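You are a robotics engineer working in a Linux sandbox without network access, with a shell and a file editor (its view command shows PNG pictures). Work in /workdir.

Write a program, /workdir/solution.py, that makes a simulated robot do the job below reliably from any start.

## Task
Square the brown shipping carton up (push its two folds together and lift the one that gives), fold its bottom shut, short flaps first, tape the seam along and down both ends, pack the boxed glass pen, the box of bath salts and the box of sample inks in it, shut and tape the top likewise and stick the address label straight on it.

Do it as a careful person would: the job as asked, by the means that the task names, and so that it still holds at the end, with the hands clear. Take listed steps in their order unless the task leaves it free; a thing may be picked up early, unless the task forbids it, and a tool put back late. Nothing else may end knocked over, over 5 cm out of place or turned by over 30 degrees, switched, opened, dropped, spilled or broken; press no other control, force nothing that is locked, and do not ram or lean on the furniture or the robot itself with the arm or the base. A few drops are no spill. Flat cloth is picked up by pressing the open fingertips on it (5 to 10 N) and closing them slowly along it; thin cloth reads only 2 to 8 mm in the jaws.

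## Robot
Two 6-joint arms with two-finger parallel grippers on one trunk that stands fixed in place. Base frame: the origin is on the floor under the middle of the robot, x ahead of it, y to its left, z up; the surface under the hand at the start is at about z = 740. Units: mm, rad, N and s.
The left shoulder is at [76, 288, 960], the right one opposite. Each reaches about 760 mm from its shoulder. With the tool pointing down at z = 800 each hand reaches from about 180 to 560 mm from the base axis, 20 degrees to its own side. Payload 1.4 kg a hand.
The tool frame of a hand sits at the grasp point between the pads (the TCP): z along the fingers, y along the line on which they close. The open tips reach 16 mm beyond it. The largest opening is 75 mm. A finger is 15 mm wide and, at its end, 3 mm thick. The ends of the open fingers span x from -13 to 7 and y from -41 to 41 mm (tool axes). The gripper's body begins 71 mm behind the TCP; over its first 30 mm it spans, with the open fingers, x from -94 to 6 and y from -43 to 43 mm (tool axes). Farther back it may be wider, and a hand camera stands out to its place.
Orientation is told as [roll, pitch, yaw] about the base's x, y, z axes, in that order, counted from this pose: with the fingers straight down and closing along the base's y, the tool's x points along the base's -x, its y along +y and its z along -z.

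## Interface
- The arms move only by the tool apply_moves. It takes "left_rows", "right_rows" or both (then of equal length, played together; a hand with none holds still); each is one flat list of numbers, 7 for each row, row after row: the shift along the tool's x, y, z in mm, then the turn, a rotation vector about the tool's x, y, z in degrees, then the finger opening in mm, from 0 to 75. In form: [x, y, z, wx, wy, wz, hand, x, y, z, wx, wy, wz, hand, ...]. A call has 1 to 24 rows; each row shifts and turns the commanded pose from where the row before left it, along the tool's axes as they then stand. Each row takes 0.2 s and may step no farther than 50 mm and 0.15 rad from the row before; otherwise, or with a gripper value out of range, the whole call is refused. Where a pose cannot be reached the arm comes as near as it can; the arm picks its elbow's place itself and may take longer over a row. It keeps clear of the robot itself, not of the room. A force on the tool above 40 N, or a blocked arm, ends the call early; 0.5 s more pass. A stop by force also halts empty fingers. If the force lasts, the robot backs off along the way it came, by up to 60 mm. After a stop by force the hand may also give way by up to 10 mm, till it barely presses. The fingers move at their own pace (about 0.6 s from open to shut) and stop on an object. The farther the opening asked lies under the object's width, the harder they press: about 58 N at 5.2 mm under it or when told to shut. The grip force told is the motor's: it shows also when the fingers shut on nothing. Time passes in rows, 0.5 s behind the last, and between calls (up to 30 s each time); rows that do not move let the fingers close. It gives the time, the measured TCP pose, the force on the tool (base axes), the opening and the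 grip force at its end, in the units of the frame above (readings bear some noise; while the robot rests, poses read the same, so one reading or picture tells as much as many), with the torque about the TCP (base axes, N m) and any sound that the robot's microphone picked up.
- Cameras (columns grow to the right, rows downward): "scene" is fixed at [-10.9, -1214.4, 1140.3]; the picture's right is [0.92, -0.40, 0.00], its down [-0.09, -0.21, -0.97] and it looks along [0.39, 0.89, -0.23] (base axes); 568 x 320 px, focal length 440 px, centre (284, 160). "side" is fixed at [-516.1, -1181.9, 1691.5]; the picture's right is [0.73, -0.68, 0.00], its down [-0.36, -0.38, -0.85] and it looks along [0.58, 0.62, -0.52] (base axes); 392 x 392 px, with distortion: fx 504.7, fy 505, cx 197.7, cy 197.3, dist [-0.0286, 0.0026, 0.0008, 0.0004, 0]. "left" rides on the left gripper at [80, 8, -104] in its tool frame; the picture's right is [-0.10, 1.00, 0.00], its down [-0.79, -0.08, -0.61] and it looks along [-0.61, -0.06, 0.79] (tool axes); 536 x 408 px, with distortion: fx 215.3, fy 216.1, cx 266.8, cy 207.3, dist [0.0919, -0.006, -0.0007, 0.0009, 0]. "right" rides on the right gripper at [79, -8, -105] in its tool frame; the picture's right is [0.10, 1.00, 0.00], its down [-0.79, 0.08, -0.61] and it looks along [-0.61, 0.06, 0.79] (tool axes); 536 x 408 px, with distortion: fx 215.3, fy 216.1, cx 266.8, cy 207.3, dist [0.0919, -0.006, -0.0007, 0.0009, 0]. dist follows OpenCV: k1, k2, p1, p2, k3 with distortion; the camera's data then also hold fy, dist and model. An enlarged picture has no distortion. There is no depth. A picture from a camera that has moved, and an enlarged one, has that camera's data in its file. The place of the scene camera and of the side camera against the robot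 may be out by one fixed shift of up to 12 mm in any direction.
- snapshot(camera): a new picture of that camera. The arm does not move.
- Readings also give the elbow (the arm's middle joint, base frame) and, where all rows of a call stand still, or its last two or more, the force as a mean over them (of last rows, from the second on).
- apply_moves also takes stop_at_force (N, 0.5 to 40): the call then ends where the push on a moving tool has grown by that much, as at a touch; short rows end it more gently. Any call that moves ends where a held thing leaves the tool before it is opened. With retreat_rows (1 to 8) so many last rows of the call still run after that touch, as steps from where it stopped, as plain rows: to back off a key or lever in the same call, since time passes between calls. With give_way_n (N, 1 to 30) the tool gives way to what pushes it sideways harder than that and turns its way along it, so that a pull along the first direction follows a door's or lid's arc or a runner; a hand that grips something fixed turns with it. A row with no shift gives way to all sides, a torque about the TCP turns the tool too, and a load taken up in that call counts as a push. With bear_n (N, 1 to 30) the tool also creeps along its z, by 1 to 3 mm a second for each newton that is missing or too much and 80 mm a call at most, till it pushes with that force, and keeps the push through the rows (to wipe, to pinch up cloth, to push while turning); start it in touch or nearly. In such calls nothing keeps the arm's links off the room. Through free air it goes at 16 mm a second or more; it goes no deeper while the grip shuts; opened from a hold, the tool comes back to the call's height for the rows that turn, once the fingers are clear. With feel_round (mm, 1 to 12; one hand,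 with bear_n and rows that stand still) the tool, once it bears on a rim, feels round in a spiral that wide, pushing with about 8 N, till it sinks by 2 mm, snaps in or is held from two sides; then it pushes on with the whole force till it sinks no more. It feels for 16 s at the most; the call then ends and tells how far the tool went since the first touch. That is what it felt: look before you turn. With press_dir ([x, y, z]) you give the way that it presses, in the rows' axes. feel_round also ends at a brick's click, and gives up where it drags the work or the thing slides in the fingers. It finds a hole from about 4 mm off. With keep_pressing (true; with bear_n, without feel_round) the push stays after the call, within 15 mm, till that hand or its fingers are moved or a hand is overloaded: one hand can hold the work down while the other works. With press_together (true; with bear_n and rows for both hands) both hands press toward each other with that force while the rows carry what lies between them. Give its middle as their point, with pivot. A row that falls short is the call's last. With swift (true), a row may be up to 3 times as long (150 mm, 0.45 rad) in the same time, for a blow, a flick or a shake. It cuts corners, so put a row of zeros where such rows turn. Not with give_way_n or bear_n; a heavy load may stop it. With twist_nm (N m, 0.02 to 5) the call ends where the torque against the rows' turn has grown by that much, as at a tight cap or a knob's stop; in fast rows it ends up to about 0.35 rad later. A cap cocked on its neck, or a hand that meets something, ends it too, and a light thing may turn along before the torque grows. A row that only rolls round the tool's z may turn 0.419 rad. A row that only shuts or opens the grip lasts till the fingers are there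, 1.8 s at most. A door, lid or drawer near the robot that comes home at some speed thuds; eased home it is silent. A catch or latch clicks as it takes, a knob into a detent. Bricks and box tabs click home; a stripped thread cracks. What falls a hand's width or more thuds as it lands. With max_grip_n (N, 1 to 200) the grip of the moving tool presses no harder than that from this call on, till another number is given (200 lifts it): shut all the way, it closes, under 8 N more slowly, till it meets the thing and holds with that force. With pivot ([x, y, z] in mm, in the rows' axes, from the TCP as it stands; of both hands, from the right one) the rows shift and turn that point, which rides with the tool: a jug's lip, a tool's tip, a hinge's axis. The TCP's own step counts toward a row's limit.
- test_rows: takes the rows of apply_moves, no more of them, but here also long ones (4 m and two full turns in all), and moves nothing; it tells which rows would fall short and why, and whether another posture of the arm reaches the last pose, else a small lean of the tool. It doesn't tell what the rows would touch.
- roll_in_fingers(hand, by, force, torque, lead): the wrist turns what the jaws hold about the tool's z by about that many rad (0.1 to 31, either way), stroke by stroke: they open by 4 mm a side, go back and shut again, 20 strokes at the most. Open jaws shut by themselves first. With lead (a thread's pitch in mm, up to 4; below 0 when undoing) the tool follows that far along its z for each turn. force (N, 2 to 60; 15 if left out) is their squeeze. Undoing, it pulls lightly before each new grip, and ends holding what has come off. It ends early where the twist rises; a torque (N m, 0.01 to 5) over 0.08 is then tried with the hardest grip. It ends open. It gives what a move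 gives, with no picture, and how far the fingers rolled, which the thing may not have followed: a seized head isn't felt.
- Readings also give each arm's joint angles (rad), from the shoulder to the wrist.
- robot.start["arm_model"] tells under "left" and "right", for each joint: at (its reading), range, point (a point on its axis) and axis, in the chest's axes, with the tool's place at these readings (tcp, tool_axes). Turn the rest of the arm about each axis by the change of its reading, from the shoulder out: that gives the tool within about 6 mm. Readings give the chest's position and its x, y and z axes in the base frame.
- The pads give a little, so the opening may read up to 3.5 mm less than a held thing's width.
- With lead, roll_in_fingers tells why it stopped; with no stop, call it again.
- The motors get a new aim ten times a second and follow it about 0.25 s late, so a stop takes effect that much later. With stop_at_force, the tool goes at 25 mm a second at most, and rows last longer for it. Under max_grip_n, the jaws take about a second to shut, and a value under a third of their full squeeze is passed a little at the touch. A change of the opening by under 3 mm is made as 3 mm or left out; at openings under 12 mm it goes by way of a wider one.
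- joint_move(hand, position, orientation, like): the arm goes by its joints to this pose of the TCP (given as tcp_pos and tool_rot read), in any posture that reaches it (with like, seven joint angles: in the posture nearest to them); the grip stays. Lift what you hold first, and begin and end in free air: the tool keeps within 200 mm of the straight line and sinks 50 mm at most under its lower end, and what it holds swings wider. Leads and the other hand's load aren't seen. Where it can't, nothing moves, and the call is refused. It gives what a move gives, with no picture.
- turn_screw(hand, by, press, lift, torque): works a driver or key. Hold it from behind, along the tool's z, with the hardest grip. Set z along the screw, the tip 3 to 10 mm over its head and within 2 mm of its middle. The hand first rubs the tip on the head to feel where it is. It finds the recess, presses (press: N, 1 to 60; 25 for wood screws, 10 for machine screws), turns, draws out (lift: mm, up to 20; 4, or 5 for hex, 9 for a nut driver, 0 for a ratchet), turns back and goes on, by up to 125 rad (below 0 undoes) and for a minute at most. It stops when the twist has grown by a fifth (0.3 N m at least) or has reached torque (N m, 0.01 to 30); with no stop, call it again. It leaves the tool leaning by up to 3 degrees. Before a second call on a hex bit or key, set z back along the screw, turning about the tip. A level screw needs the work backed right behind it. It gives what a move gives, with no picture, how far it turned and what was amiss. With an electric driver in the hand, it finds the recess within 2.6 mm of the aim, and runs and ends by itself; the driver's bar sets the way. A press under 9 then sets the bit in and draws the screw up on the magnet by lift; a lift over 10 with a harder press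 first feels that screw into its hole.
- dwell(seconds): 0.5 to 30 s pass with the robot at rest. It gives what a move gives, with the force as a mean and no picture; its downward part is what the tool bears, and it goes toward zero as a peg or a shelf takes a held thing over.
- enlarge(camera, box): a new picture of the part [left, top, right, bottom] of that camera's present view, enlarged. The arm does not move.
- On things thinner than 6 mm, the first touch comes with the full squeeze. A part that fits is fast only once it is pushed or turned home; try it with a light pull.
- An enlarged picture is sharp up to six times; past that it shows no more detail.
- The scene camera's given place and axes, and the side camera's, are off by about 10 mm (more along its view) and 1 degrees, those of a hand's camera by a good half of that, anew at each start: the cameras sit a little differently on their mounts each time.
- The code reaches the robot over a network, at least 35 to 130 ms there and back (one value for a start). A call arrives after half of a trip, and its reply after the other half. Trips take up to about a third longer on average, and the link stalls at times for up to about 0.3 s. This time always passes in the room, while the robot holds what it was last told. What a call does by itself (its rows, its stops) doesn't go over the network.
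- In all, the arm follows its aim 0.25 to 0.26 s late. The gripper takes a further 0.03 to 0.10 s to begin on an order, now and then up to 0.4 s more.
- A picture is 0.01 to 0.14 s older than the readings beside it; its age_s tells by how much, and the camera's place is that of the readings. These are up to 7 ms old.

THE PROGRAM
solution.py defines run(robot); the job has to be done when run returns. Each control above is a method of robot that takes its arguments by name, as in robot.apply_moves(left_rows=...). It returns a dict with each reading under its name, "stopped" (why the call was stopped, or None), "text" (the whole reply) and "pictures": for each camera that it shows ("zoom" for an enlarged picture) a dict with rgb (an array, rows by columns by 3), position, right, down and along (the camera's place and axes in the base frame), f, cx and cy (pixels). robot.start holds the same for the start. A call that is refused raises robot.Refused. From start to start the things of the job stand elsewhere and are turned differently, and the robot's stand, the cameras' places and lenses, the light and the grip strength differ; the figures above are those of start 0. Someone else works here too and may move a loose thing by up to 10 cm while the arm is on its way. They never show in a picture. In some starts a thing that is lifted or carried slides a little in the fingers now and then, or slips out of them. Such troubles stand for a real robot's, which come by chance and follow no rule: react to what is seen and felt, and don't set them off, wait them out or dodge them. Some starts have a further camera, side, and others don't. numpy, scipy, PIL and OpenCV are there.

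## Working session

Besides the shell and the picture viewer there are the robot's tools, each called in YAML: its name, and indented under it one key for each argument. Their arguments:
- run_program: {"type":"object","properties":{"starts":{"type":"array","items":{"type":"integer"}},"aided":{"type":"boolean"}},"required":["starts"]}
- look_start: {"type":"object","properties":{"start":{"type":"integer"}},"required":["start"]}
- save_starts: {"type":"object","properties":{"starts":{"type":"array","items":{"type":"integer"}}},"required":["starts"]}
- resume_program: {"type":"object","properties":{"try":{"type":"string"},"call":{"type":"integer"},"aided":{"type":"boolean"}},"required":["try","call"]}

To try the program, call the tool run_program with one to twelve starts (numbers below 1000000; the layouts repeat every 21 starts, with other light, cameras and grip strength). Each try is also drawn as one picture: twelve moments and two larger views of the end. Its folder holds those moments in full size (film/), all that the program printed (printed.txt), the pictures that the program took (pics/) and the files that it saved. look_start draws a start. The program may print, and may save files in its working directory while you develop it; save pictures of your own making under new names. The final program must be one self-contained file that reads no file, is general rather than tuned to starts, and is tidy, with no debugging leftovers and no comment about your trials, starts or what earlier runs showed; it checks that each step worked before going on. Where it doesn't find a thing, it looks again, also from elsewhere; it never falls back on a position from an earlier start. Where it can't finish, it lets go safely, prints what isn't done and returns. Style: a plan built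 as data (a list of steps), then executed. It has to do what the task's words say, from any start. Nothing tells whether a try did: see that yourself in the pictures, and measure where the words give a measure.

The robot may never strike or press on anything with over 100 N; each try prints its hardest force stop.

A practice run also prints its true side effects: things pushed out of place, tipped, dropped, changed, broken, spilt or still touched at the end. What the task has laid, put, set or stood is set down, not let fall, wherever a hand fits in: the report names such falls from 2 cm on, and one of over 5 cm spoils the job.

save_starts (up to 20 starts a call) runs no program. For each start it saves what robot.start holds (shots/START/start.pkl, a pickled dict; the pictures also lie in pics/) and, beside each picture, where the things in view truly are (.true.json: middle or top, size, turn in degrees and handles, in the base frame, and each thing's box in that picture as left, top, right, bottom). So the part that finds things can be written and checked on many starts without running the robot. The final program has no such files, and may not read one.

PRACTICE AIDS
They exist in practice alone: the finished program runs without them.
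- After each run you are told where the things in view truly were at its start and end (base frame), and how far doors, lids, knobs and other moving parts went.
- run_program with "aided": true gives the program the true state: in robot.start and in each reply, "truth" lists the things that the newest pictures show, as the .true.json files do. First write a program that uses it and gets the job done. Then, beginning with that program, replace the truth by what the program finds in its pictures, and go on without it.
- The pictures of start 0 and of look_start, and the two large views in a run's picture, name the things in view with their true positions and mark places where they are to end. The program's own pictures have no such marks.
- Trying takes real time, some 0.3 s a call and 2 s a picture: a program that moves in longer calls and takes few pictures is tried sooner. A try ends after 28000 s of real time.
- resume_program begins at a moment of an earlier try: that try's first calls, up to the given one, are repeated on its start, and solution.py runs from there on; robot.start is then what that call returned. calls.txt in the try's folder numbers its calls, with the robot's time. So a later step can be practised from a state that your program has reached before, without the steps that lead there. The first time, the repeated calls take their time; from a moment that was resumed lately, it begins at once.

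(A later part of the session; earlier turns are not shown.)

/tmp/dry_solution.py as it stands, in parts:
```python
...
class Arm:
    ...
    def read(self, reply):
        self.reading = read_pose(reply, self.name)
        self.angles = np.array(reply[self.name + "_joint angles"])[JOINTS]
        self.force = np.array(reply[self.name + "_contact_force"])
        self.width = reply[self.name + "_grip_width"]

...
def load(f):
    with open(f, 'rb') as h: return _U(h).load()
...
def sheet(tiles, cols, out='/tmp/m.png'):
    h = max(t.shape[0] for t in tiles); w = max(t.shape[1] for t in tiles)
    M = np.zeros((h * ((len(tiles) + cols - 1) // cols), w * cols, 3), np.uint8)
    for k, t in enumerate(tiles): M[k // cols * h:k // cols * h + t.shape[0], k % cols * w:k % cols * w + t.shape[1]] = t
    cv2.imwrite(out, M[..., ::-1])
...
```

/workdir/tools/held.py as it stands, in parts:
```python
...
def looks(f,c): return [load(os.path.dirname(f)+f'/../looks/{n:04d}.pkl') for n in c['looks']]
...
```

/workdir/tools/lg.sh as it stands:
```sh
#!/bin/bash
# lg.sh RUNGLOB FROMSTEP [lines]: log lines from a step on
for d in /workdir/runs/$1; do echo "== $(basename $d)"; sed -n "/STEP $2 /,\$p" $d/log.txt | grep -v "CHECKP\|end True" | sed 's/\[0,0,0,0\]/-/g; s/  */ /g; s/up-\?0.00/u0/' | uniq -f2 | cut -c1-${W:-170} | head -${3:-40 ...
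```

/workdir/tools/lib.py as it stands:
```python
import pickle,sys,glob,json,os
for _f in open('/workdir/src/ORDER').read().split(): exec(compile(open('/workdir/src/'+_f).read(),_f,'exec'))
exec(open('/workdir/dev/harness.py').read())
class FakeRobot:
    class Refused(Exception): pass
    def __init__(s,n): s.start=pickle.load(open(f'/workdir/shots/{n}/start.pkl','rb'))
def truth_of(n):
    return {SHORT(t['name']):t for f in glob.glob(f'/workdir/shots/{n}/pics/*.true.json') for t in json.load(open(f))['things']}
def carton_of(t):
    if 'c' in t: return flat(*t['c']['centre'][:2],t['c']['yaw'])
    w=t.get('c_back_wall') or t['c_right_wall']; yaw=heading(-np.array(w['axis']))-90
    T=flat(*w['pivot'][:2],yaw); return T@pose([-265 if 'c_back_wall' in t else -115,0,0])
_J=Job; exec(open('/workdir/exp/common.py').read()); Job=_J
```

```bash
cd /workdir; cat > tools/looks.py <<'E'
# looks.py RUN n1 n2 ... : sheet of saved looks -> /tmp/m.png
import sys
exec(open('/workdir/tools/lib.py').read())
d=glob.glob('/workdir/runs/'+sys.argv[1])[0]; ns=[int(a) for a in sys.argv[2:]]
sheet([load(f'{d}/looks/{n:04d}.pkl').rgb.astype(np.uint8) for n in ns],min(len(ns),int(os.environ.get('C',2))))
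E
python3 tools/looks.py 076_start6 263 264 303 305
```

```text
(no output)
```

View /tmp/m.png

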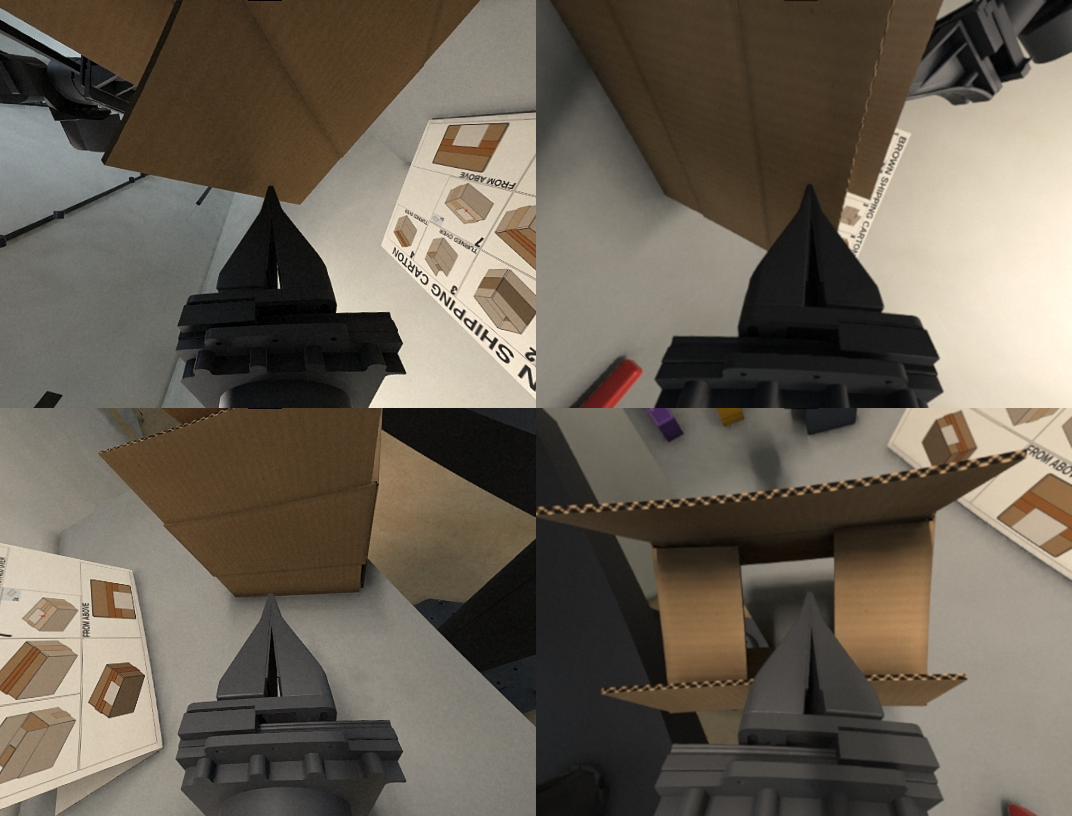

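```bash
cd /workdir; W=170 tools/lg.sh '076_start5' 3 260 | grep -v "roller\|heard\| seen \| \. bent\|arrived"
```

```text
== 076_start5
48 100s STEP 3 choose where to work
48 100s sites {1: [435, -165, 3], -1: [430, -170, 3], 0: [410.0, -200.0, 3.0]} {1: 40, -1: 40} {1: [420.0, -165.0, 11.0], -1: [430.0, -170.0, 3.0]} [ 435 -165 3]
48 100s STEP 4 move the goods out of the way
53 131s relook 1 pen [453.6 186.2] 81 err [-1.2 -1.8 0.5] 0.5 tilt 0 
62 141s grasp0 pen [-0.1 1.2 2.2] [ 0. -0.1 -0.1] w 43.0 true-old [-1.5 0.4 0.6] 0
65 144s grasp pen [ 0. -0. 1.2] [-0. 0.5 0. ] w 43.0 true-old [-1.5 1.6 0.3] 1
70 150s relook 1 pen [450. 273.3] 90 err [-1.3 -1.7 0.5] 0.1 tilt 0 
74 155s relook 1 bath salts [604.6 88.3] 140 err [-1.3 -0. 0. ] -0.2 tilt 0 
82 164s grasp0 bath salts [-0.5 0.2 2.8] [ 0.1 -1.1 -0.4] w 54.2 true-old [-0.6 -0.3 0.6] 0
85 170s grasp bath salts [0.6 0.2 0.5] [-0.1 1.7 -0.1] w 54.2 true-old [ 0.1 -0.2 -2.1] 1
91 176s relook 1 bath salts [535.6 300.3] -91 err [-0.9 -0.8 0. ] -0.3 tilt 0 
97 186s relook 1 inks [481.3 -17.5] 144 err [-1.5 0.2 0.5] -0.1 tilt 0 
106 195s grasp0 inks [-2.4 -1.4 3.7] [-0.1 0.1 -0.3] w 51.1 true-old [-1.9 -0.1 0.8] 0
109 201s grasp inks [ 0.2 -0.2 -0.7] [-0. 0.5 -0. ] w 51.1 true-old [-0.7 1.7 -0.8] 1
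114 207s relook 1 inks [357.5 301.6] -91 err [-0.6 1. 0.5] -0.3 tilt 0 
114 207s STEP 5 lay the tape gun ready
121 219s relook 0 tape gun [ 558.9 -647.2] 10 err [14. -1. 0.] 0.4 tilt 0 BAD
127 223s relook 0 tape gun [ 554.6 -648.6] 10 err [ 9.5 -1.6 0. ] 0.3 tilt 0 BAD
130 225s relook 1 tape gun [ 551.8 -648.4] 10 err [ 6.8 -0.8 0. ] 0.4 tilt 0 
138 233s grasp0 tape gun [-4.9 -0.3 -5.4] [-0.2 -2.1 -0.4] w 22.0 true-old [0.2 1.1 5.9] 10
141 237s grasp tape gun [0.2 0.2 0.9] [ 0.1 0.4 -0.1] w 22.0 true-old [-1.9 2.8 1.9] 11
148 244s relook 0 tape gun [ 427.1 -615.9] 35 err [10.2 -2.8 0. ] 1.0 tilt 0 BAD
148 244s STEP 6 slide the flat carton to its site
153 254s true [435.8, -267.4, -0.4] u0 c2.0 - - 
168 278s true [422.9, -271.5, 0.9] u0 c2.0 - - 
168 278s STEP 7 push the carton's folds together
190 337s true [418.0, -224.7, 1.9] u0 c70.6 - [0,0,0,1] 
190 337s STEP 8 square the carton
211 388s true [416.2, -198.6, 1.1] u0 c92.6 - [0,0,0,1] BAD
211 388s STEP 9 stand the carton bottom up
221 406s . clamped l[-7. -7.7 4.4] r[ 0.8 0.8 -1.5] | [414.1, -200.1, 3.0] u0 c89.5 - [0,0,0,1]
223 415s . carried l[-0.1 -2.4 7.5] r[-2.3 4.9 9.6] | [423.9, -167.2, 4.7] up-1.00 c86.9 - [0,0,1,1]
228 425s true [424.7, -167.7, 5.3] up-1.00 c86.9 - [0,0,1,1] 
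228 425s STEP 10 fold the short flaps of the bottom
271 482s . folded 148.0 l[0.5 0.4 0.7] r[ 0.2 -1.1 -2.1] | [424.4, -167.2, 5.2] up-1.00 c87.4 [-1,150,-1,145] [1,0,1,1]
280 495s true [424.7, -167.2, 5.3] up-1.00 c87.4 [-1,91,-1,89] [1,0,1,1] 
280 495s STEP 11 fold the long flaps of the bottom
289 512s . pushed l[ 0.2 1. -0.7] r[ 0.6 -0.5 0.8] | [430.5, -166.6, 39.7] up-1.00 c87.7 [-1,91,-1,88] [1,0,1,1]
294 521s true [430.5, -166.6, 39.7] up-1.00 c87.7 [-1,91,-1,88] [1,0,1,1] 
333 575s . folded 90.0 l[ 0.5 -0.6 -1.7] r[-0. 1. 0.9] | [427.1, -167.1, 39.0] up-1.00 c87.4 [90,91,90,90] [5,0,3,1]
342 587s true [427.4, -164.9, 39.0] up-1.00 c87.4 [53,91,53,89] [2,0,2,1] BAD
342 587s STEP 12 tape the bottom
346 597s relook 1 tape gun [ 416.8 -622.2] 35 err [-1.9 -2.3 0. ] 0.9 tilt 0 
356 606s grasp0 tape gun unseen w 22.0 true-old [0.9 5.1 1.3] 0
394 664s . braced l[-3.7 3.6 -6.2] r[ 2.4 -6.7 -2.7] | [428.9, -163.9, 39.0] up-1.00 c87.4 [90,91,90,90] [0,0,3,1]
403 677s PRINT tape the bottom: the tape does not stick @ tape>tape>stick
418 702s relook 1 tape gun [ 418.9 -621.8] 38 err [ 1.2 -1.6 0. ] 1.0 tilt 0 
422 709s true [428.2, -164.3, 38.9] up-1.00 c87.4 [90,91,90,90] [1,0,2,1] 
430 718s taped False
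430 718s STEP 13 stand the carton upright
440 734s . pushed l[ 1.4 -0.2 0.7] r[-1.4 0.6 -0.2] | [426.7, -168.9, 4.7] up-1.00 c87.4 [90,91,90,90] [1,0,2,1]
445 744s true [426.7, -168.8, 4.8] up-1.00 c87.4 [90,91,90,90] [1,0,1,1] 
454 760s . clamped l[-1.8 -4.8 1.1] r[-0. 2.6 2.5] | [426.4, -167.9, 4.9] up-1.00 c87.4 [90,91,90,90] [1,0,1,1]
456 769s . carried l[-5.5 -5.2 -0.3] r[-2.4 2.7 3.3] | [412.7, -166.6, 10.6] up-0.01 c87.4 [90,90,90,90] [1,0,1,1]
462 783s true [411.8, -165.8, 10.2] u0 c87.4 [90,90,90,90] [1,0,1,1] 
470 795s . clamped l[ 1.4 -3.6 1.9] r[-3.6 4. -2.5] | [411.2, -163.4, 9.8] u0 c87.4 [90,90,90,90] [1,0,1,1]
472 804s . carried l[-6.8 -6. 3.7] r[-0.7 3. -0.6] | [410.9, -166.7, 10.1] up1.00 c87.4 [90,90,90,90] [1,0,1,1]
478 816s true [412.6, -166.4, 9.6] up1.00 c87.4 [90,90,90,90] [1,0,1,1] 
478 816s STEP 14 pack the pen
485 826s relook 1 pen [449.8 273.2] 90 err [-1.5 -1.4 0.5] 0.2 tilt 0 
493 836s grasp0 pen [-0.2 -2.2 1.7] [-0. -0.8 -0.2] w 43.0 true-old [0.6 1.4 0.6] 0
496 842s grasp pen [-0. -0.3 0.9] [-0. 0.5 0.2] w 43.0 true-old [-3.4 -0.3 -0.3] 1
503 849s relook 1 pen [337.9 97.7] -45 err [ 2.6 -0.8 0.5] -0.2 tilt 0 
508 858s relook 1 pen [334. 101.6] -45 err [-3. -0.9 0.5] 0.1 tilt 0 
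516 868s grasp0 pen [-0.1 1. 2.6] [ 0. -0.2 -0.1] w 43.0 true-old [ 3.7 -0.4 0.7] 0
519 876s grasp pen [-0. 0.2 -0.3] [-0. 0.8 -0.2] w 43.0 true-old [-4. 0.1 -2.1] 30
522 882s . lowered l[ 1.4 -0.1 1.2] r[-3.3 -0.2 -0.7] | [412.6, -166.4, 9.6] up1.00 c87.4 [90,90,90,90] [1,0,1,1]
529 890s inside pen True [ 0.3 43.7 16.9] 1 0
529 890s STEP 15 pack the bath salts
533 896s true [412.6, -166.3, 9.6] up1.00 c87.4 [90,90,90,90] [1,0,1,1] 
538 905s relook 1 bath salts [537.2 299.8] -90 err [-0.4 0.8 0. ] -0.2 tilt 0 
543 912s grasp0 bath salts [-0.3 0. 1.9] [-0.1 0.3 0. ] w 54.2 true-old [-0.6 -0.5 0.3] 0
546 917s grasp bath salts [-0.1 0.2 0. ] [-0.1 0.7 -0.1] w 54.2 true-old [-4.4 1.9 -1. ] 1
552 923s relook 1 bath salts [338.5 62.4] -180 err [-1. 1.7 0. ] 0.4 tilt 0 
556 931s relook 1 bath salts [336.5 64.4] -180 err [ 1. -0.3 0. ] 0.5 tilt 0 
562 938s grasp0 bath salts [-1. -1.3 2.9] [-0.1 1.1 -0.1] w 54.2 true-old [ 1. -1.2 0.3] 0
565 944s grasp bath salts [ 1. 0. -1.] [-0.1 0.1 0.1] w 54.2 true-old [-1. -1.6 -1.1] 25
568 950s . lowered l[1.8 1. 1.3] r[2.2 2.1 6.1] | [412.6, -166.3, 9.6] up1.00 c87.4 [90,90,90,90] [0,0,1,1]
572 956s PRINT pack the bath salts: something is in the way of the bath salts @ pack>lower
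577 964s grasp bath salts [-0.1 -0. 0.2] [-0. -0.1 0.1] w 54.2 true-old [ 1.8 -1.7 0.8] 0
585 972s relook 1 bath salts [337.3 63.2] -180 err [ 1.3 -1.1 0. ] 0.6 tilt 0 
590 976s relook 1 bath salts [339.5 62.9] -180 err [-0.9 -0.8 0. ] 0.3 tilt 0 
599 985s grasp0 bath salts [ 1.3 -2.4 3.4] [ 0. 0.8 -0.3] w 54.2 true-old [-1. -2.7 0.3] 0
602 991s grasp bath salts [ 0.2 -0.1 -0.5] [-0. 0.3 -0. ] w 54.2 true-old [ 0.5 -4. -1.1] 15
605 997s . lowered l[-0.3 0.3 0.6] r[2.2 2.6 4. ] | [412.7, -166.3, 9.6] up1.00 c87.4 [90,90,90,90] [0,0,1,1]
609 999s >> ['the right forearm leant on something, up to 4 N']
610 1000s >> ['the right forearm leant on something, up to 5 N']
611 1001s >> ['the right forearm leant on something, up to 9 N']
612 1002s >> ['the right forearm leant on something, up to 11 N']
613 1006s >> ['the right forearm leant on something, up to 6 N']
614 1006s inside bath salts True [ 1.2 -12. 19.8] -2 0
614 1006s STEP 16 pack the inks
618 1010s true [419.3, -166.7, 10.9] up1.00 c87.4 [90,90,90,90] [1,0,1,1] 
629 1033s . pushed l[ 0.1 0.2 -0.3] r[-0.6 0.1 -0.1] | [435.1, -161.6, 5.7] up1.00 c87.4 [90,90,90,90] [1,0,1,1]
634 1042s true [435.1, -161.6, 5.7] up1.00 c87.4 [90,90,90,90] [1,0,1,1] 
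639 1052s relook 1 inks [358.9 301.4] -90 err [-0.4 2.5 0.5] 0.1 tilt 0 
644 1058s grasp0 inks [-0.5 0.2 2.4] [-0.1 0.6 -0.1] w 51.1 true-old [-3.4 -0.4 0.6] 0
647 1062s grasp inks [-0.2 0.1 0.1] [ 0. 0.4 -0. ] w 51.1 true-old [-4.3 -0.8 1.1] 0
655 1070s relook 1 inks [335.1 41.7] -120 err [-0.5 1.6 0.5] 0.5 tilt 0 
659 1079s relook 1 inks [333.1 44. ] -120 err [-1.5 -1.3 0.5] 0.5 tilt 0 
665 1086s grasp0 inks [-0.8 1.3 3. ] [-0.2 0.4 0.2] w 51.1 true-old [-0.5 -0.9 -0.3] 0
668 1091s grasp inks [-0.1 -0. 0.8] [-0.1 -0.1 0.1] w 51.1 true-old [-4.2 0. -1.3] 20
671 1096s . lowered l[-0.7 -2.3 -0.3] r[0.7 0.9 3.8] | [435.1, -161.5, 5.7] up1.00 c87.4 [90,90,90,90] [1,0,1,1]
678 1103s inside inks True [ -0.9 -15.4 62.9] -90 0
678 1103s STEP 17 fold the short flaps of the top
682 1107s true [435.1, -161.6, 5.7] up1.00 c87.4 [90,90,90,90] [1,0,1,1] 
724 1162s . folded 148.0 l[-0.7 1.2 0.2] r[-1.6 -1.2 -2.6] | [435.1, -161.6, 5.7] up1.00 c87.4 [90,90,90,90] [0,150,0,148]
733 1172s true [435.1, -161.5, 5.7] up1.00 c87.4 [90,90,90,90] [0,91,0,90] 
733 1172s STEP 18 fold the long flaps of the top
743 1193s . pushed l[-0.3 -0.2 0.1] r[-0.6 -0.6 -1. ] | [435.1, -161.6, 5.9] up1.00 c87.4 [90,90,90,90] [0,91,0,90]
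749 1205s true [351.2, -135.5, -15.3] up1.00 c87.4 [90,90,90,90] [1,91,0,90] BAD
763 1232s . pushed l[-1.3 -0.1 -0.8] r[ 0.1 -0.9 -0. ] | [331.7, -225.0, 0.3] up1.00 c87.4 [90,90,90,90] [1,91,0,89]
768 1239s true [331.7, -225.1, 0.3] up1.00 c87.4 [90,90,90,90] [1,91,0,89] 
779 1260s . pushed l[ 0.6 1. -0.8] r[ 0.2 -1.4 0.4] | [346.6, -221.7, 9.7] up1.00 c87.4 [90,90,90,90] [1,91,0,89]
785 1271s true [346.8, -221.8, 9.8] up1.00 c87.4 [90,90,90,90] [1,91,0,89] 
796 1291s . pushed l[ 1. 1.5 -4.8] r[0.4 0.1 1.8] | [347.2, -221.9, 10.0] up1.00 c87.4 [90,90,90,90] [1,91,0,89]
801 1300s true [347.2, -221.9, 9.9] up1.00 c87.4 [90,90,90,90] [1,91,0,89] 
812 1322s . pushed l[-1. 2.9 -4.4] r[-0.2 -0.4 1. ] | [346.0, -220.3, 10.8] up1.00 c87.4 [90,90,90,90] [1,91,0,89]
813 1323s PRINT fold the long flaps of the top: the carton does not come to where the hands can work on it @ fold_long_flaps>arrange
820 1334s true [346.0, -220.3, 10.8] up1.00 c87.4 [90,90,90,90] [1,91,0,89] 
831 1355s . pushed l[-0.6 2.8 -5.4] r[ 2.4 -0.6 1.8] | [346.1, -219.5, 11.3] up1.00 c87.4 [90,90,90,90] [1,91,0,89]
836 1362s true [346.0, -219.5, 11.3] up1.00 c87.4 [90,90,90,90] [1,91,0,89] 
847 1382s . pushed l[-1.6 1. -2.3] r[-3.5 1.1 -4.9] | [347.1, -221.2, 12.0] up1.00 c87.4 [90,90,90,90] [1,91,0,89]
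852 1390s true [347.2, -221.4, 12.1] up1.00 c87.4 [90,90,90,90] [1,91,0,89] 
865 1412s . pushed l[-0.6 -0. -0.5] r[ 0.2 0.1 -4.5] | [347.2, -221.7, 12.1] up1.00 c87.4 [90,90,90,90] [1,91,0,89]
870 1420s true [347.2, -221.7, 12.1] up1.00 c87.4 [90,90,90,90] [1,91,0,89] 
882 1441s . pushed l[-0.1 0.7 -1.3] r[-1.1 -0.1 -0.4] | [347.1, -221.4, 12.2] up1.00 c87.4 [90,90,90,90] [1,91,0,89]
887 1451s true [347.1, -221.4, 12.2] up1.00 c87.4 [90,90,90,90] [1,91,0,89] 
900 1474s . pushed l[ 0.3 -0.7 2.2] r[ 0.7 -0.7 1.2] | [348.3, -222.6, 12.9] up1.00 c87.4 [90,90,90,90] [1,91,0,89]
901 1475s PRINT fold the long flaps of the top: the carton does not come to where the hands can work on it @ fold_long_flaps>arrange
910 1488s true [348.2, -222.6, 12.9] up1.00 c87.4 [90,90,90,90] [1,91,0,89] 
922 1511s . pushed l[ 0.4 0.2 -0.6] r[-1.5 0.2 0.1] | [349.0, -221.8, 14.3] up1.00 c87.4 [90,90,90,90] [1,91,0,89]
927 1519s true [349.0, -221.9, 14.3] up1.00 c87.4 [90,90,90,90] [1,91,0,89] 
938 1539s . pushed l[ 1. 0.5 -0.6] r[0.5 0.4 0.2] | [348.9, -220.9, 14.8] up1.00 c87.4 [90,90,90,90] [1,91,0,89]
943 1548s true [348.9, -221.0, 14.9] up1.00 c87.4 [90,90,90,90] [1,91,0,89] 
954 1569s . pushed l[-1.3 1.5 -3.5] r[-2.7 1.1 -4.8] | [348.9, -220.2, 15.4] up1.00 c87.4 [90,90,90,90] [1,91,0,89]
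959 1580s true [348.9, -220.2, 15.4] up1.00 c87.4 [90,90,90,90] [1,91,0,89] 
971 1603s . pushed l[ 2.7 -0.1 3.7] r[ 0.8 -0.4 -1.2] | [350.4, -222.0, 16.1] up1.00 c87.4 [90,90,90,90] [1,91,0,89]
976 1612s true [350.4, -222.0, 16.1] up1.00 c87.4 [90,90,90,90] [1,91,0,89] 
988 1633s . pushed l[ 0.5 -0.4 1.9] r[-0.3 -0.3 -1.4] | [350.2, -221.5, 16.7] up1.00 c87.4 [90,90,90,90] [1,91,0,89]
989 1634s PRINT fold the long flaps of the top: the carton does not come to where the hands can work on it @ fold_long_flaps>arrange
998 1646s true [350.2, -221.4, 16.7] up1.00 c87.4 [90,90,90,90] [1,91,0,89] 
1009 1666s . pushed l[ 1. -0.8 1.4] r[-1.7 -0.7 -5.6] | [350.8, -221.8, 16.6] up1.00 c87.4 [90,90,90,90] [1,91,0,89]
1014 1673s true [350.8, -221.9, 16.7] up1.00 c87.4 [90,90,90,90] [1,91,0,89] 
1026 1694s . pushed l[ 0.1 0.1 -1.1] r[-1.2 0.4 0.9] | [350.8, -221.4, 16.9] up1.00 c87.4 [90,90,90,90] [1,91,0,89]
1031 1700s true [350.8, -221.5, 17.0] up1.00 c87.4 [90,90,90,90] [1,91,0,89] 
1044 1722s . pushed l[ 1.1 0.2 -0.5] r[ 0.2 -0.8 1.1] | [350.6, -220.6, 17.4] up1.00 c87.4 [90,90,90,90] [1,91,0,89]
1049 1729s true [350.6, -220.6, 17.5] up1.00 c87.4 [90,90,90,90] [1,91,0,89] 
1062 1752s . pushed l[ 0.4 -2.1 4.5] r[-0. -0.3 -1. ] | [351.8, -221.9, 18.1] up1.00 c87.4 [90,90,90,90] [1,91,0,89]
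1067 1759s true [351.9, -221.9, 18.1] up1.00 c87.4 [90,90,90,90] [1,91,0,89] 
1077 1778s . pushed l[-0.5 -0.5 -1.3] r[-3.5 0.8 -6.6] | [352.0, -221.5, 18.4] up1.00 c87.4 [90,90,90,90] [1,91,0,89]
1078 1779s PRINT fold the long flaps of the top: the carton does not come to where the hands can work on it @ fold_long_flaps>arrange
```

```bash
cd /workdir; awk '$1>=733 && $1<=750' runs/076_start5/trace.txt | cut -c1-200; awk '$1>=733 && $1<=770' runs/076_start5/log.txt | cut -c1-200; awk '$1>=605 && $1<=614' runs/076_start5/trace.txt | cut -c1-200; awk '$1>=394 && $1<=431' runs/076_start5/log.txt | cut -c1-220
```

```text
733 0s +0.8 watch>_look_saved>look | r [ 406 -161  970] e[ 1.6  1.  -2.2] 0.6d L0.0 F[-1  0 -2] w0 
734 1175s +1.2 push>go_to>fingers | l [395 -81 951] e[ 0.1 -2.7 -3.5] 0.4d L0.0 F[ 4 -3  0] w0 | r [ 405 -161  971] e[ 0.5  1.  -1.4] 0.5d L0.0 F[ 1 -1 -3] w0 
735 1180s +2.6 go_to>gather>travel | r [ 510 -293  812] e[ 1.9  2.1 -0.3] 0.6d L0.0 F[-1  2  1] w0 
736 1185s +2.6 go_to>gather>travel | l [368 -29 812] e[-1.  -1.5 -0.3] 0.2d L0.0 F[-2  1  4] w0 
737 1186s +0.5 push>go_to>settle | l [368 -29 812] e[-1.2 -1.  -0.7] 0.3d L0.4 F[-4  1  2] w0 | r [ 507 -294  812] e[-0.5  1.  -0.1] 0.5d L0.5 F[ 2 -1 -1] w0 
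738 1186s +0.5 push>go_to>settle | l [370 -27 813] e[0.8 0.1 0.2] 0.1d L0.5 F[ 0 -1  2] w0 
739 1187s +0.5 push>go_to>settle | r [ 507 -296  811] e[-0.7 -0.7 -1.3] 0.5d L0.5 F[ 0  0 -1] w0 
740 0s +0.9 _note>_look_saved>look | l [370 -27 813] e[0.8 0.1 0.2] 0.1d L0.5 F[ 0 -1  2] w0 
741 0s +0.8 _note>_look_saved>look | r [ 507 -296  811] e[-0.7 -0.7 -1.3] 0.5d L0.5 F[ 0  0 -1] w0 
742 1192s +3.5 arrange>push>straight | l [ 318 -107  810] e[ 2.   0.9 -2.2] 0.6d L0.5 F[ 0  1 -1] w0 | r [ 557 -224  817] e[ 3.2 -3.   4.3] 0.9d L0.5 F[ 8 -5 -3] w0 
743 1193s +0.6 arrange>push>settle | l [ 315 -109  813] e[-0.3 -0.2  0.1] 0.4d L0.6 F[ 4 -4 -6] w0 | r [ 553 -222  811] e[-0.6 -0.6 -1. ] 0.2d L1.3 F[ 3 -2  2] w0 
744 1194s +1.1 arrange>push>straight | l [302 -94 812] e[-0.5 -0.8 -0.2] 0.5d L0.6 F[ 4 -2 -1] w0 | r [ 565 -235  812] e[-1.5  1.4 -0.7] 0.5d L1.3 F[-3  2  0] w0 
745 1198s +2.1 _>watch>travel | l [359 -85 932] e[-0.6 -3.   0.8] 0.2d L0.0 F[-2  5  0] w0 
746 0s +0.7 watch>_look_saved>look | l [359 -85 932] e[-0.6 -3.   0.8] 0.2d L0.0 F[-2  5  0] w0 
747 1204s +5.0 _>watch>travel | r [ 399 -189  943] e[16.3  8.4 -9.6] 13.3d L0.0 F[6 1 1] w0 
748 1205s +0.5 _>watch>travel | r [ 384 -196  953] e[1.3 0.8 0.7] 0.0d L0.0 F[5 2 2] w0 
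749 0s +0.7 watch>_look_saved>look | r [ 384 -196  953] e[1.3 0.8 0.7] 0.0d L0.0 F[5 2 2] w0 
750 1208s +1.6 push>go_to>fingers | l [358 -84 930] e[-0.7 -1.9 -1.4] 0.4d L0.0 F[0 1 0] w0 | r [ 384 -196  953] e[1.3 0.8 0.7] 0.0d L0.0 F[4 1 0] w0 
733 1172s   seen [438.5, -161.0, 5.9] up1.00 c88.0 [90,90,90,90] [1,91,0,88] cpu1
733 1172s   true [435.1, -161.5, 5.7] up1.00 c87.4 [90,90,90,90] [0,91,0,90] 
733 1172s   end True cpu3
733 1172s CHECKPOINT s18
733 1172s STEP 18 fold the long flaps of the top
739 1187s   . arrived l[0.8 0.1 0.2] r[-0.7 -0.7 -1.3] | [435.2, -161.6, 5.7] up1.00 c87.4 [90,90,90,90] [0,91,0,90]
743 1193s   . pushed l[-0.3 -0.2  0.1] r[-0.6 -0.6 -1. ] | [435.1, -161.6, 5.9] up1.00 c87.4 [90,90,90,90] [0,91,0,90]
749 1205s   seen None cpu2
749 1205s   true [351.2, -135.5, -15.3] up1.00 c87.4 [90,90,90,90] [1,91,0,90] BAD
756 1220s   . arrived l[-0.   0.1 -0.3] r[ 0.9 -1.1 -0.5] | [351.3, -135.5, -15.3] up1.00 c87.4 [90,90,90,90] [1,91,0,90]
763 1232s   . pushed l[-1.3 -0.1 -0.8] r[ 0.1 -0.9 -0. ] | [331.7, -225.0, 0.3] up1.00 c87.4 [90,90,90,90] [1,91,0,89]
768 1239s   seen [332.2, -224.4, 0.3] up1.00 c86.9 [90,90,90,90] [0,91,-2,89] cpu2
768 1239s   true [331.7, -225.1, 0.3] up1.00 c87.4 [90,90,90,90] [1,91,0,89] 
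605 997s +4.9 pack>lower>straight | r [ 406 -167  774] e[2.2 2.6 4. ] 0.7d L0.6 F[ 0 -1  1] w54 
606 0s +0.7 _note>_look_saved>look | l [293 274 999] e[-0.3  0.3  0.6] 0.6d L0.0 F[0 0 1] w75 
607 0s +0.7 _note>_look_saved>look | r [ 406 -167  774] e[2.2 2.6 4. ] 0.7d L0.6 F[ 0 -1  1] w54 
608 998s +1.3 pack>lower>settle | r [ 407 -168  773] e[3.2 1.6 3.4] 1.0d L0.8 F[0 0 2] w54 
609 999s +1.3 pack>lower>settle | r [ 407 -168  773] e[3.2 1.8 3.1] 0.9d L0.8 F[-3 -1  1] w54 
610 1000s +1.2 pack>lower>settle | r [ 407 -168  772] e[2.9 1.4 2.9] 0.9d L0.8 F[-1 -1  2] w54 
611 1001s +2.3 pack>lower>straight | r [ 414 -164  769] e[9.7 5.5 7.9] 2.5d L0.8 F[-2  0  6] w54 
612 1002s +1.8 lower>let_go>fingers | r [ 414 -163  770] e[10.   6.4  9.2] 2.7d L0.0 F[-4 -2  3] w65 
613 1006s +3.0 pack>lower>straight | r [ 443 -162  966] e[ 0.2  0.5 -1. ] 0.4d L0.0 F[4 1 0] w65 
614 0s +0.6 inside>_look_saved>look | r [ 443 -162  966] e[ 0.2  0.5 -1. ] 0.4d L0.0 F[4 1 0] w65 
394 664s   . braced l[-3.7  3.6 -6.2] r[ 2.4 -6.7 -2.7] | [428.9, -163.9, 39.0] up-1.00 c87.4 [90,91,90,90] [0,0,3,1]
395 665s   . roller [-110.0, 12.0, 40.0, 0.0, -4.5] [-100.9, -5.3, 13.8] l[-3.3  4.  -6.2] r[ 3.1 -6.9 -0.3] | [428.9, -163.9, 39.0] up-1.00 c87.4 [90,91,90,90] [0,0,3,1]
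396 666s   >>  ['heard: rip']
396 666s   . roller [-116.0, 12.0, 40.0, 0.0, -4.5] [-105.5, -5.7, 13.3] l[-3.3  4.  -6.2] r[ 3.3 -7.7 -1.3] | [428.9, -163.8, 39.0] up-1.00 c87.4 [90,91,90,90] [0,0,3,1]
397 667s   . roller [-121.0, 12.0, 40.0, 0.0, -4.5] [-110.9, -5.7, 13.3] l[-3.3  4.  -6.2] r[ 3.1 -7.2 -1.4] | [428.9, -163.8, 39.0] up-1.00 c87.4 [90,91,90,90] [0,0,3,1]
398 668s   . roller [-126.0, 12.0, 40.0, 0.0, -4.5] [-116.2, -5.3, 13.3] l[-3.3  4.  -6.2] r[ 3.  -6.7 -1.7] | [428.9, -163.8, 39.0] up-1.00 c87.4 [90,91,90,90] [0,0,3,1]
399 669s   . roller [-131.0, 12.0, 40.0, 0.0, -4.5] [-119.7, -5.6, 13.1] l[-3.3  4.  -6.2] r[ 3.5 -7.7 -2.2] | [428.9, -163.8, 39.0] up-1.00 c87.4 [90,91,90,90] [0,0,3,1]
400 670s   . roller [-136.0, 12.0, 40.0, 0.0, -4.5] [-121.6, -8.6, 13.6] l[-3.3  4.  -6.2] r[  5.1 -11.6  -1.3] | [428.9, -163.8, 39.0] up-1.00 c87.4 [90,91,90,90] [0,0,3,1]
401 672s   . roller [-130.5, -16.0, 40.0, 5.0, 0.0] [-83.8, -22.4, 13.2] l[-3.7  3.6 -6.2] r[ 14.2 -27.8   9.9] | [428.9, -163.9, 39.0] up-1.00 c87.4 [90,91,90,90] [0,0,3,1]
402 674s   >>  ['heard: snap']
402 674s   . roller [-130.5, -16.0, 40.0, 6.5, 0.0] [-72.3, -31.3, 13.5] l[-3.7  3.6 -6.2] r[ 17.3 -36.    4.3] | [428.9, -163.9, 39.0] up-1.00 c87.4 [90,91,90,90] [0,0,3,1]
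403 677s   . roller [-130.5, -16.0, 40.0, 8.0, 0.0] [-62.2, -40.3, 14.2] l[-3.7  3.6 -6.2] r[ 20.  -44.   -0.3] | [428.8, -163.9, 39.0] up-1.00 c87.4 [90,91,90,90] [0,0,3,1]
403 677s PRINT tape the bottom: the tape does not stick @ tape>tape>stick
418 702s   relook 1 tape gun [ 418.9 -621.8] 38 err [ 1.2 -1.6  0. ] 1.0 tilt 0 
422 709s   seen [430.6, -164.1, 39.2] up-1.00 c87.4 [90,90,90,90] [0,-1,2,0] cpu1
422 709s   true [428.2, -164.3, 38.9] up-1.00 c87.4 [90,91,90,90] [1,0,2,1] 
430 718s   taped False
430 718s   end True cpu5
430 718s CHECKPOINT s13
430 718s STEP 13 stand the carton upright
```

```bash
cd /workdir; cat src/taping.py src/packing.py
```

```text
# ----------------------------------------------------------------------------------------------------------------------
# Taping a seam
# ----------------------------------------------------------------------------------------------------------------------

ROLLER, ROLLER_RADIUS = np.array([142, -49.5, 0]), 12.0
WALL_REACH, TAIL = LENGTH / 2 + BOARD + ROLLER_RADIUS, 44.0
Strip = namedtuple("Strip", "seam grasp start hold brace slopes")


def gun_at(seam, along_it, above, slope):
    """The gun's frame with its roller's axle at a place by the seam and its handle raised by a slope in degrees."""
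    turned = seam[:3, :3] @ axes(-Y, X) @ rot(Z, -slope)
    return pose(apply(seam, [along_it, 0, above]) - turned @ ROLLER, turned)


def blade_reach(slope):
    """Where along the seam the roller is when the gun leans on the left wall with its blade."""
    return -LENGTH / 2 - BOARD - max(ROLLER_RADIUS, 25.5 * np.sin(np.radians(slope)) - 10 * np.cos(np.radians(slope)))


STATIONS = [(WALL_REACH + 30, -TAIL), (WALL_REACH, -TAIL), (WALL_REACH, 0), (100, 12), (50, 12),
            (0, 12), (-50, 12), (-100, 12), (-WALL_REACH, 0), (-WALL_REACH, -TAIL), (blade_reach(50), -TAIL)]


class Taping:
    """The right hand draws the gun up the right wall, along the seam and down the left wall; the left holds the carton."""

    def __init__(self, rig, hands):
        self.rig, self.hands = rig, hands

    def plan(self, shut, grasp):
        """How to tape this carton with the gun in this grasp, or None."""
        rig, seam = self.rig, seam_of(shut)
        scene = dict(ignore=("carton", "table"), touched=[shut.boxes()] * 5)
        slopes = np.arange(0, 91, 10)
        layers = [[gun_at(seam, *station, slope) @ grasp for slope in slopes] for station in STATIONS]
        costs, best = np.zeros((len(STATIONS), len(slopes))), None
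        costs[:3, :-1] = costs[3, :-3] = costs[10, slopes != 50] = np.inf
        for finish in slopes[2:5]:
            costs[7:10] = np.where(slopes == finish, 0, np.inf)
            gun = rig.plan(rig.right, layers, costs, np.abs(slopes[:, None] - slopes) <= 30, ignore=("carton", "arm"), grip=22)
            if gun is None:
                continue
            for spot in ([-40, 0, 0], [-50, 30, 0], [-50, 62, 0]):
                points = apply(seam, spot) + np.outer([25, 0, 0, 0, 0], Z)
                brace = rig.plan(rig.left, **fingertip_layers(points, np.tile(Z, (5, 1)), 52), **scene,
                                 others=gun.qs[[7, 7, 8, 9, 10]], grip=0, thrust=-15 * Z)
                if brace and (best is None or gun.cost + brace.cost + spot[1] / 10 < best[0]):
                    best = gun.cost + brace.cost + spot[1] / 10, gun, brace
        if best is None:
            return None
        _, gun, brace = best
        turns, links, leans = paired_turns([0, 180], np.arange(-56, 57, 8))
        faces = np.array([seam @ pose([-55, 0, above], axes(-Y, X)) for above in (60, 30, 0, 0)])
        hold = rig.plan(rig.left, faces[:, None] @ touching(0 * Y, Y, turns), ((np.abs(leans) - 40) / 25) ** 2, links, **scene,
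                        others=gun.qs[[0, 0, 2, 4]], grip=75, thrust=-15 * Z)
        return hold and Strip(seam, grasp, gun.qs[0], hold, brace, slopes[gun.picks])

    def roll(self, seam, grasp, keys, **options):
        """Takes the roller through places, each with the gun's slope and its push along the seam and upward.

        Gives where the roller has got to, by the seam."""
        arm, at = self.rig.right, apply(inv(grasp), ROLLER)
        self.rig.straight({arm: [gun_at(seam, *key[:3]) @ grasp for key in keys]},
                          {arm: [seam[:3, :3] @ [key[3], 0, key[4]] for key in keys]}, at=at, **{"step": 8, **options})
        self.note("roller", keys[-1], apply(inv(seam) @ arm.tool, at))
        return apply(inv(seam) @ arm.tool, at)

    def stick(self, roll, along_it, above, slope):
        """Presses the roller on a wall until tape is heard to come off the roll. Gives the push that it took."""
        for push in -np.sign(along_it) * np.array([5, 6.5, 8]):
            self.rig.heard = ""
            roll([(along_it, above, slope, push, 0), (along_it, above - 8 * np.sign(push), slope, push, 0)], rows=4)
            if "rip" in self.rig.heard:
                return push
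        raise Trouble("the tape does not stick")

    def tape(self, strip, shut):
        rig, (seam, grasp, _, hold, brace, slopes) = self.rig, strip
        left, right, lengthwise = rig.left, rig.right, seam[:3, 0]
        roll = partial(self.roll, seam, grasp)
        self.hands.expect(shut)
        self.hands.go_to({left: hold}, {left: 75})
        rig.straight({left: [hold.poses[1], blend(hold.poses[1], hold.poses[2], 0.5), hold.poses[2]]}, {left: np.outer([-2, -8, -14], Z)}, rows=4)
        self.hands.place_carton(shut)
        rig.fingers({left: 44})

        roll([(WALL_REACH + 8, -TAIL - 8, 90, 0, 0)])
        rig.settle(right, at=apply(inv(grasp), ROLLER))
        rig.straight({left: hold.poses[2]}, {left: -15 * Z + 2.5 * lengthwise}, rows=2)
        roll([(WALL_REACH, -TAIL - 8, 90, 0, 0)], rows=3)
        push = self.stick(roll, WALL_REACH, -TAIL - 8, 90)
        roll([(WALL_REACH, -10, 90, push, 0)], step=5)
        for above in (-4, 0, 4, 8, 12):
            if roll([(WALL_REACH, above, 90, push, 0)], rows=2)[0] < WALL_REACH - 11:
                break
        on_top = [(*station, slope, 0, -6) for station, slope in zip(STATIONS[3:8], slopes[3:8])]
        roll(on_top[:2], rows=4)
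        rig.straight({left: hold.poses[[2, 0]]}, rows=3)
        rig.park(left)
        roll(on_top[2:])

        slope = slopes[9]
        self.hands.go_to({left: brace})
        rig.straight({left: brace.poses[[1, 1]]}, {left: [0 * Z, -15 * Z - 2 * lengthwise]}, rows=4)
        self.note("braced")
        for along_it in (-110, -116, -121, -126, -131, -136):
            if roll([(along_it, 12, slope, 0, -4.5)], rows=2)[2] < 2:
                break
        push = self.stick(roll, -WALL_REACH, -8, slope)
        roll([(-WALL_REACH, -TAIL - 4, slope, push, 0)], step=5)
        rig.heard = ""
        for slope in (46, 52, 58):
            roll([(blade_reach(slope), -TAIL - 4, slope, 3, 0)], degrees=3)
            if "snap" in rig.heard:
                break
        roll([(blade_reach(slope) - 8, -TAIL - 4, slope, 0, 0)], rows=3)
        rig.straight({left: brace.poses[[1, 0]]}, rows=3)
        rig.park(left)
        for off in (40, 80, 130):
            if "snap" not in rig.heard:
                roll([(-WALL_REACH - off, -TAIL - 4, 72, 0, 0)], degrees=4)
        rig.straight({right: shifted(right.target, 70 * Z - 25 * lengthwise)})
# ----------------------------------------------------------------------------------------------------------------------
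# Packing
# ----------------------------------------------------------------------------------------------------------------------

Seat = namedtuple("Seat", "across above turned lean off_centre depth")
SEATS = {"pen": Seat(48, 0, 0, 20, -4, 7), "bath salts": Seat(-15, 0, 0, 0, -4, 9), "inks": Seat(-15, 40, 90, 0, 13, 6)}
Descent = namedtuple("Descent", "way end")


def floor_of(carton):
    """The frame on the upright carton's floor, with x along it to the robot's right."""
    return seam_of(carton) @ pose(-Z * (HEIGHT - BOARD))


def packing_grasps(thing):
    return [box_grasp(thing, flipped, 0, 0, *SEATS[thing.name][-2:]) for flipped in (False, True)]


class Packing:
    """The right hand lowers the goods into the carton."""

    def __init__(self, rig, carrying):
        self.rig, self.carrying = rig, carrying

    def plan(self, carton, thing, grasp):
        """How the hand takes a thing down between the open flaps to its seat, or None.

        A leaning box is set on its near edge, and settles when it is let go."""
        arm, seat, floor, best = self.rig.right, SEATS[thing.name], floor_of(carton), None
        walls = [box for name, box in carton.panels().items() if name[-1] != BOTTOM]
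        places, leans = np.mgrid[-45:46:7.5, -10:36:5].reshape(2, -1)
        heights = np.linspace(235, seat.above + 110, 5)
        for flip in (0, 180):
            end = pose([0, seat.across, seat.above + thing.size[2] / 2], rot(Z, seat.turned + flip))
            leaning = turn([0, seat.across - thing.size[1] / 2, seat.above], X, seat.lean) @ end @ grasp
            layers = [poses_of(np.column_stack([np.full(len(places), leaning[0, 3]), places, np.full(len(places), height)]),
                               spun(X, np.radians(leans - seat.lean)) @ leaning[:3, :3]) for height in heights]
            layers += [np.tile(shifted(leaning, above * (Z - Y * np.tan(np.radians(seat.lean)))), (len(places), 1, 1)) for above in (44, 0)]
            with arm.supposing(**load_of(thing, grasp)):
                way = self.rig.plan(arm, floor @ np.array(layers), touched=[walls] * len(layers), grip=thing.width + 6, room=-8,
                                    ignore=("carton", "table", "arm", *SEATS))
            if way and (best is None or way.cost < best.way.cost):
                best = Descent(way, floor @ end)
        return best

    def lower(self, carton, thing):
        rig, arm, no_way = self.rig, self.rig.right, f"the hand finds no way into the carton with the {thing.name}"
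        rig.travel(arm, first([self.plan(carton, thing, thing.grasp)], no_way).way.qs[0])
        self.carrying.regard(arm)
        way, end = first([self.plan(carton, thing, thing.grasp)], no_way)
        rig.travel(arm, way.qs[0])
        rig.settle(arm)
        rig.straight({arm: [*way.poses[1:-1], blend(way.poses[-2], way.poses[-1], 0.8)]}, step=12, degrees=3)
        self.note("lowered")
        if not rig.settle(arm):
            rig.straight({arm: way.poses[-2::-1]}, step=15, degrees=4)
            raise Trouble(f"something is in the way of the {thing.name}")
        rig.straight({arm: way.poses[-1]}, {arm: -(thing.weight + 0.5) * Z}, rows=3, at=arm.middle)
        self.carrying.let_go(arm, 10)
        thing.frame = end
        rig.straight({arm: way.poses[-2::-1]}, step=15, degrees=4)
```

```bash
cd /workdir; python3 tools/looks.py 076_start5 740 741 746 749; sed -n 742,744p runs/076_start5/calls.txt | cut -c1-300; ls runs/076_start5/pics | head; ls runs/076_start5/pics | wc -l; ls runs/076_start5/film
```

```text
742 1192.0 s apply_moves
743 1192.8 s apply_moves
744 1194.0 s apply_moves
000_left.json
000_left.png
000_right.json
000_right.png
000_scene.json
000_scene.png
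000_side.json
000_side.png
001_left.json
001_left.png
500
00_0s.png
01_58s.png
02_125s.png
03_195s.png
04_305s.png
05_444s.png
06_689s.png
07_896s.png
08_1107s.png
09_1365s.png
10_1598s.png
11_1939s.png
```

View /tmp/m.png

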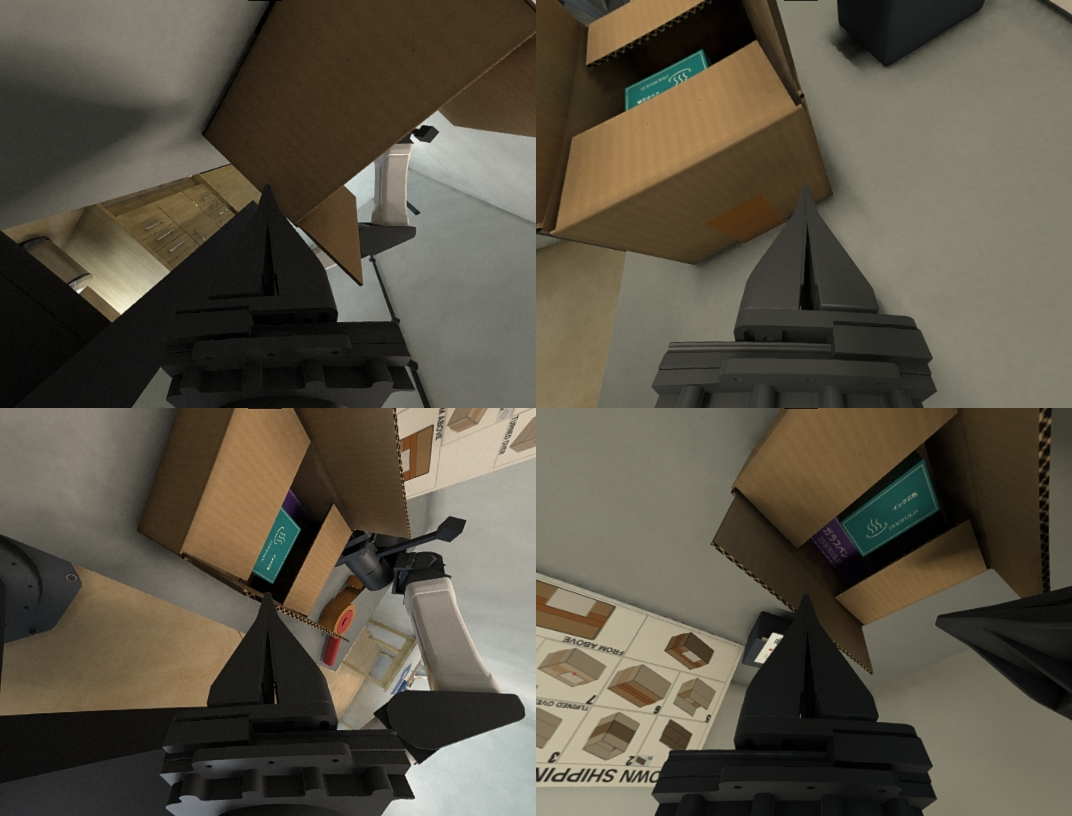

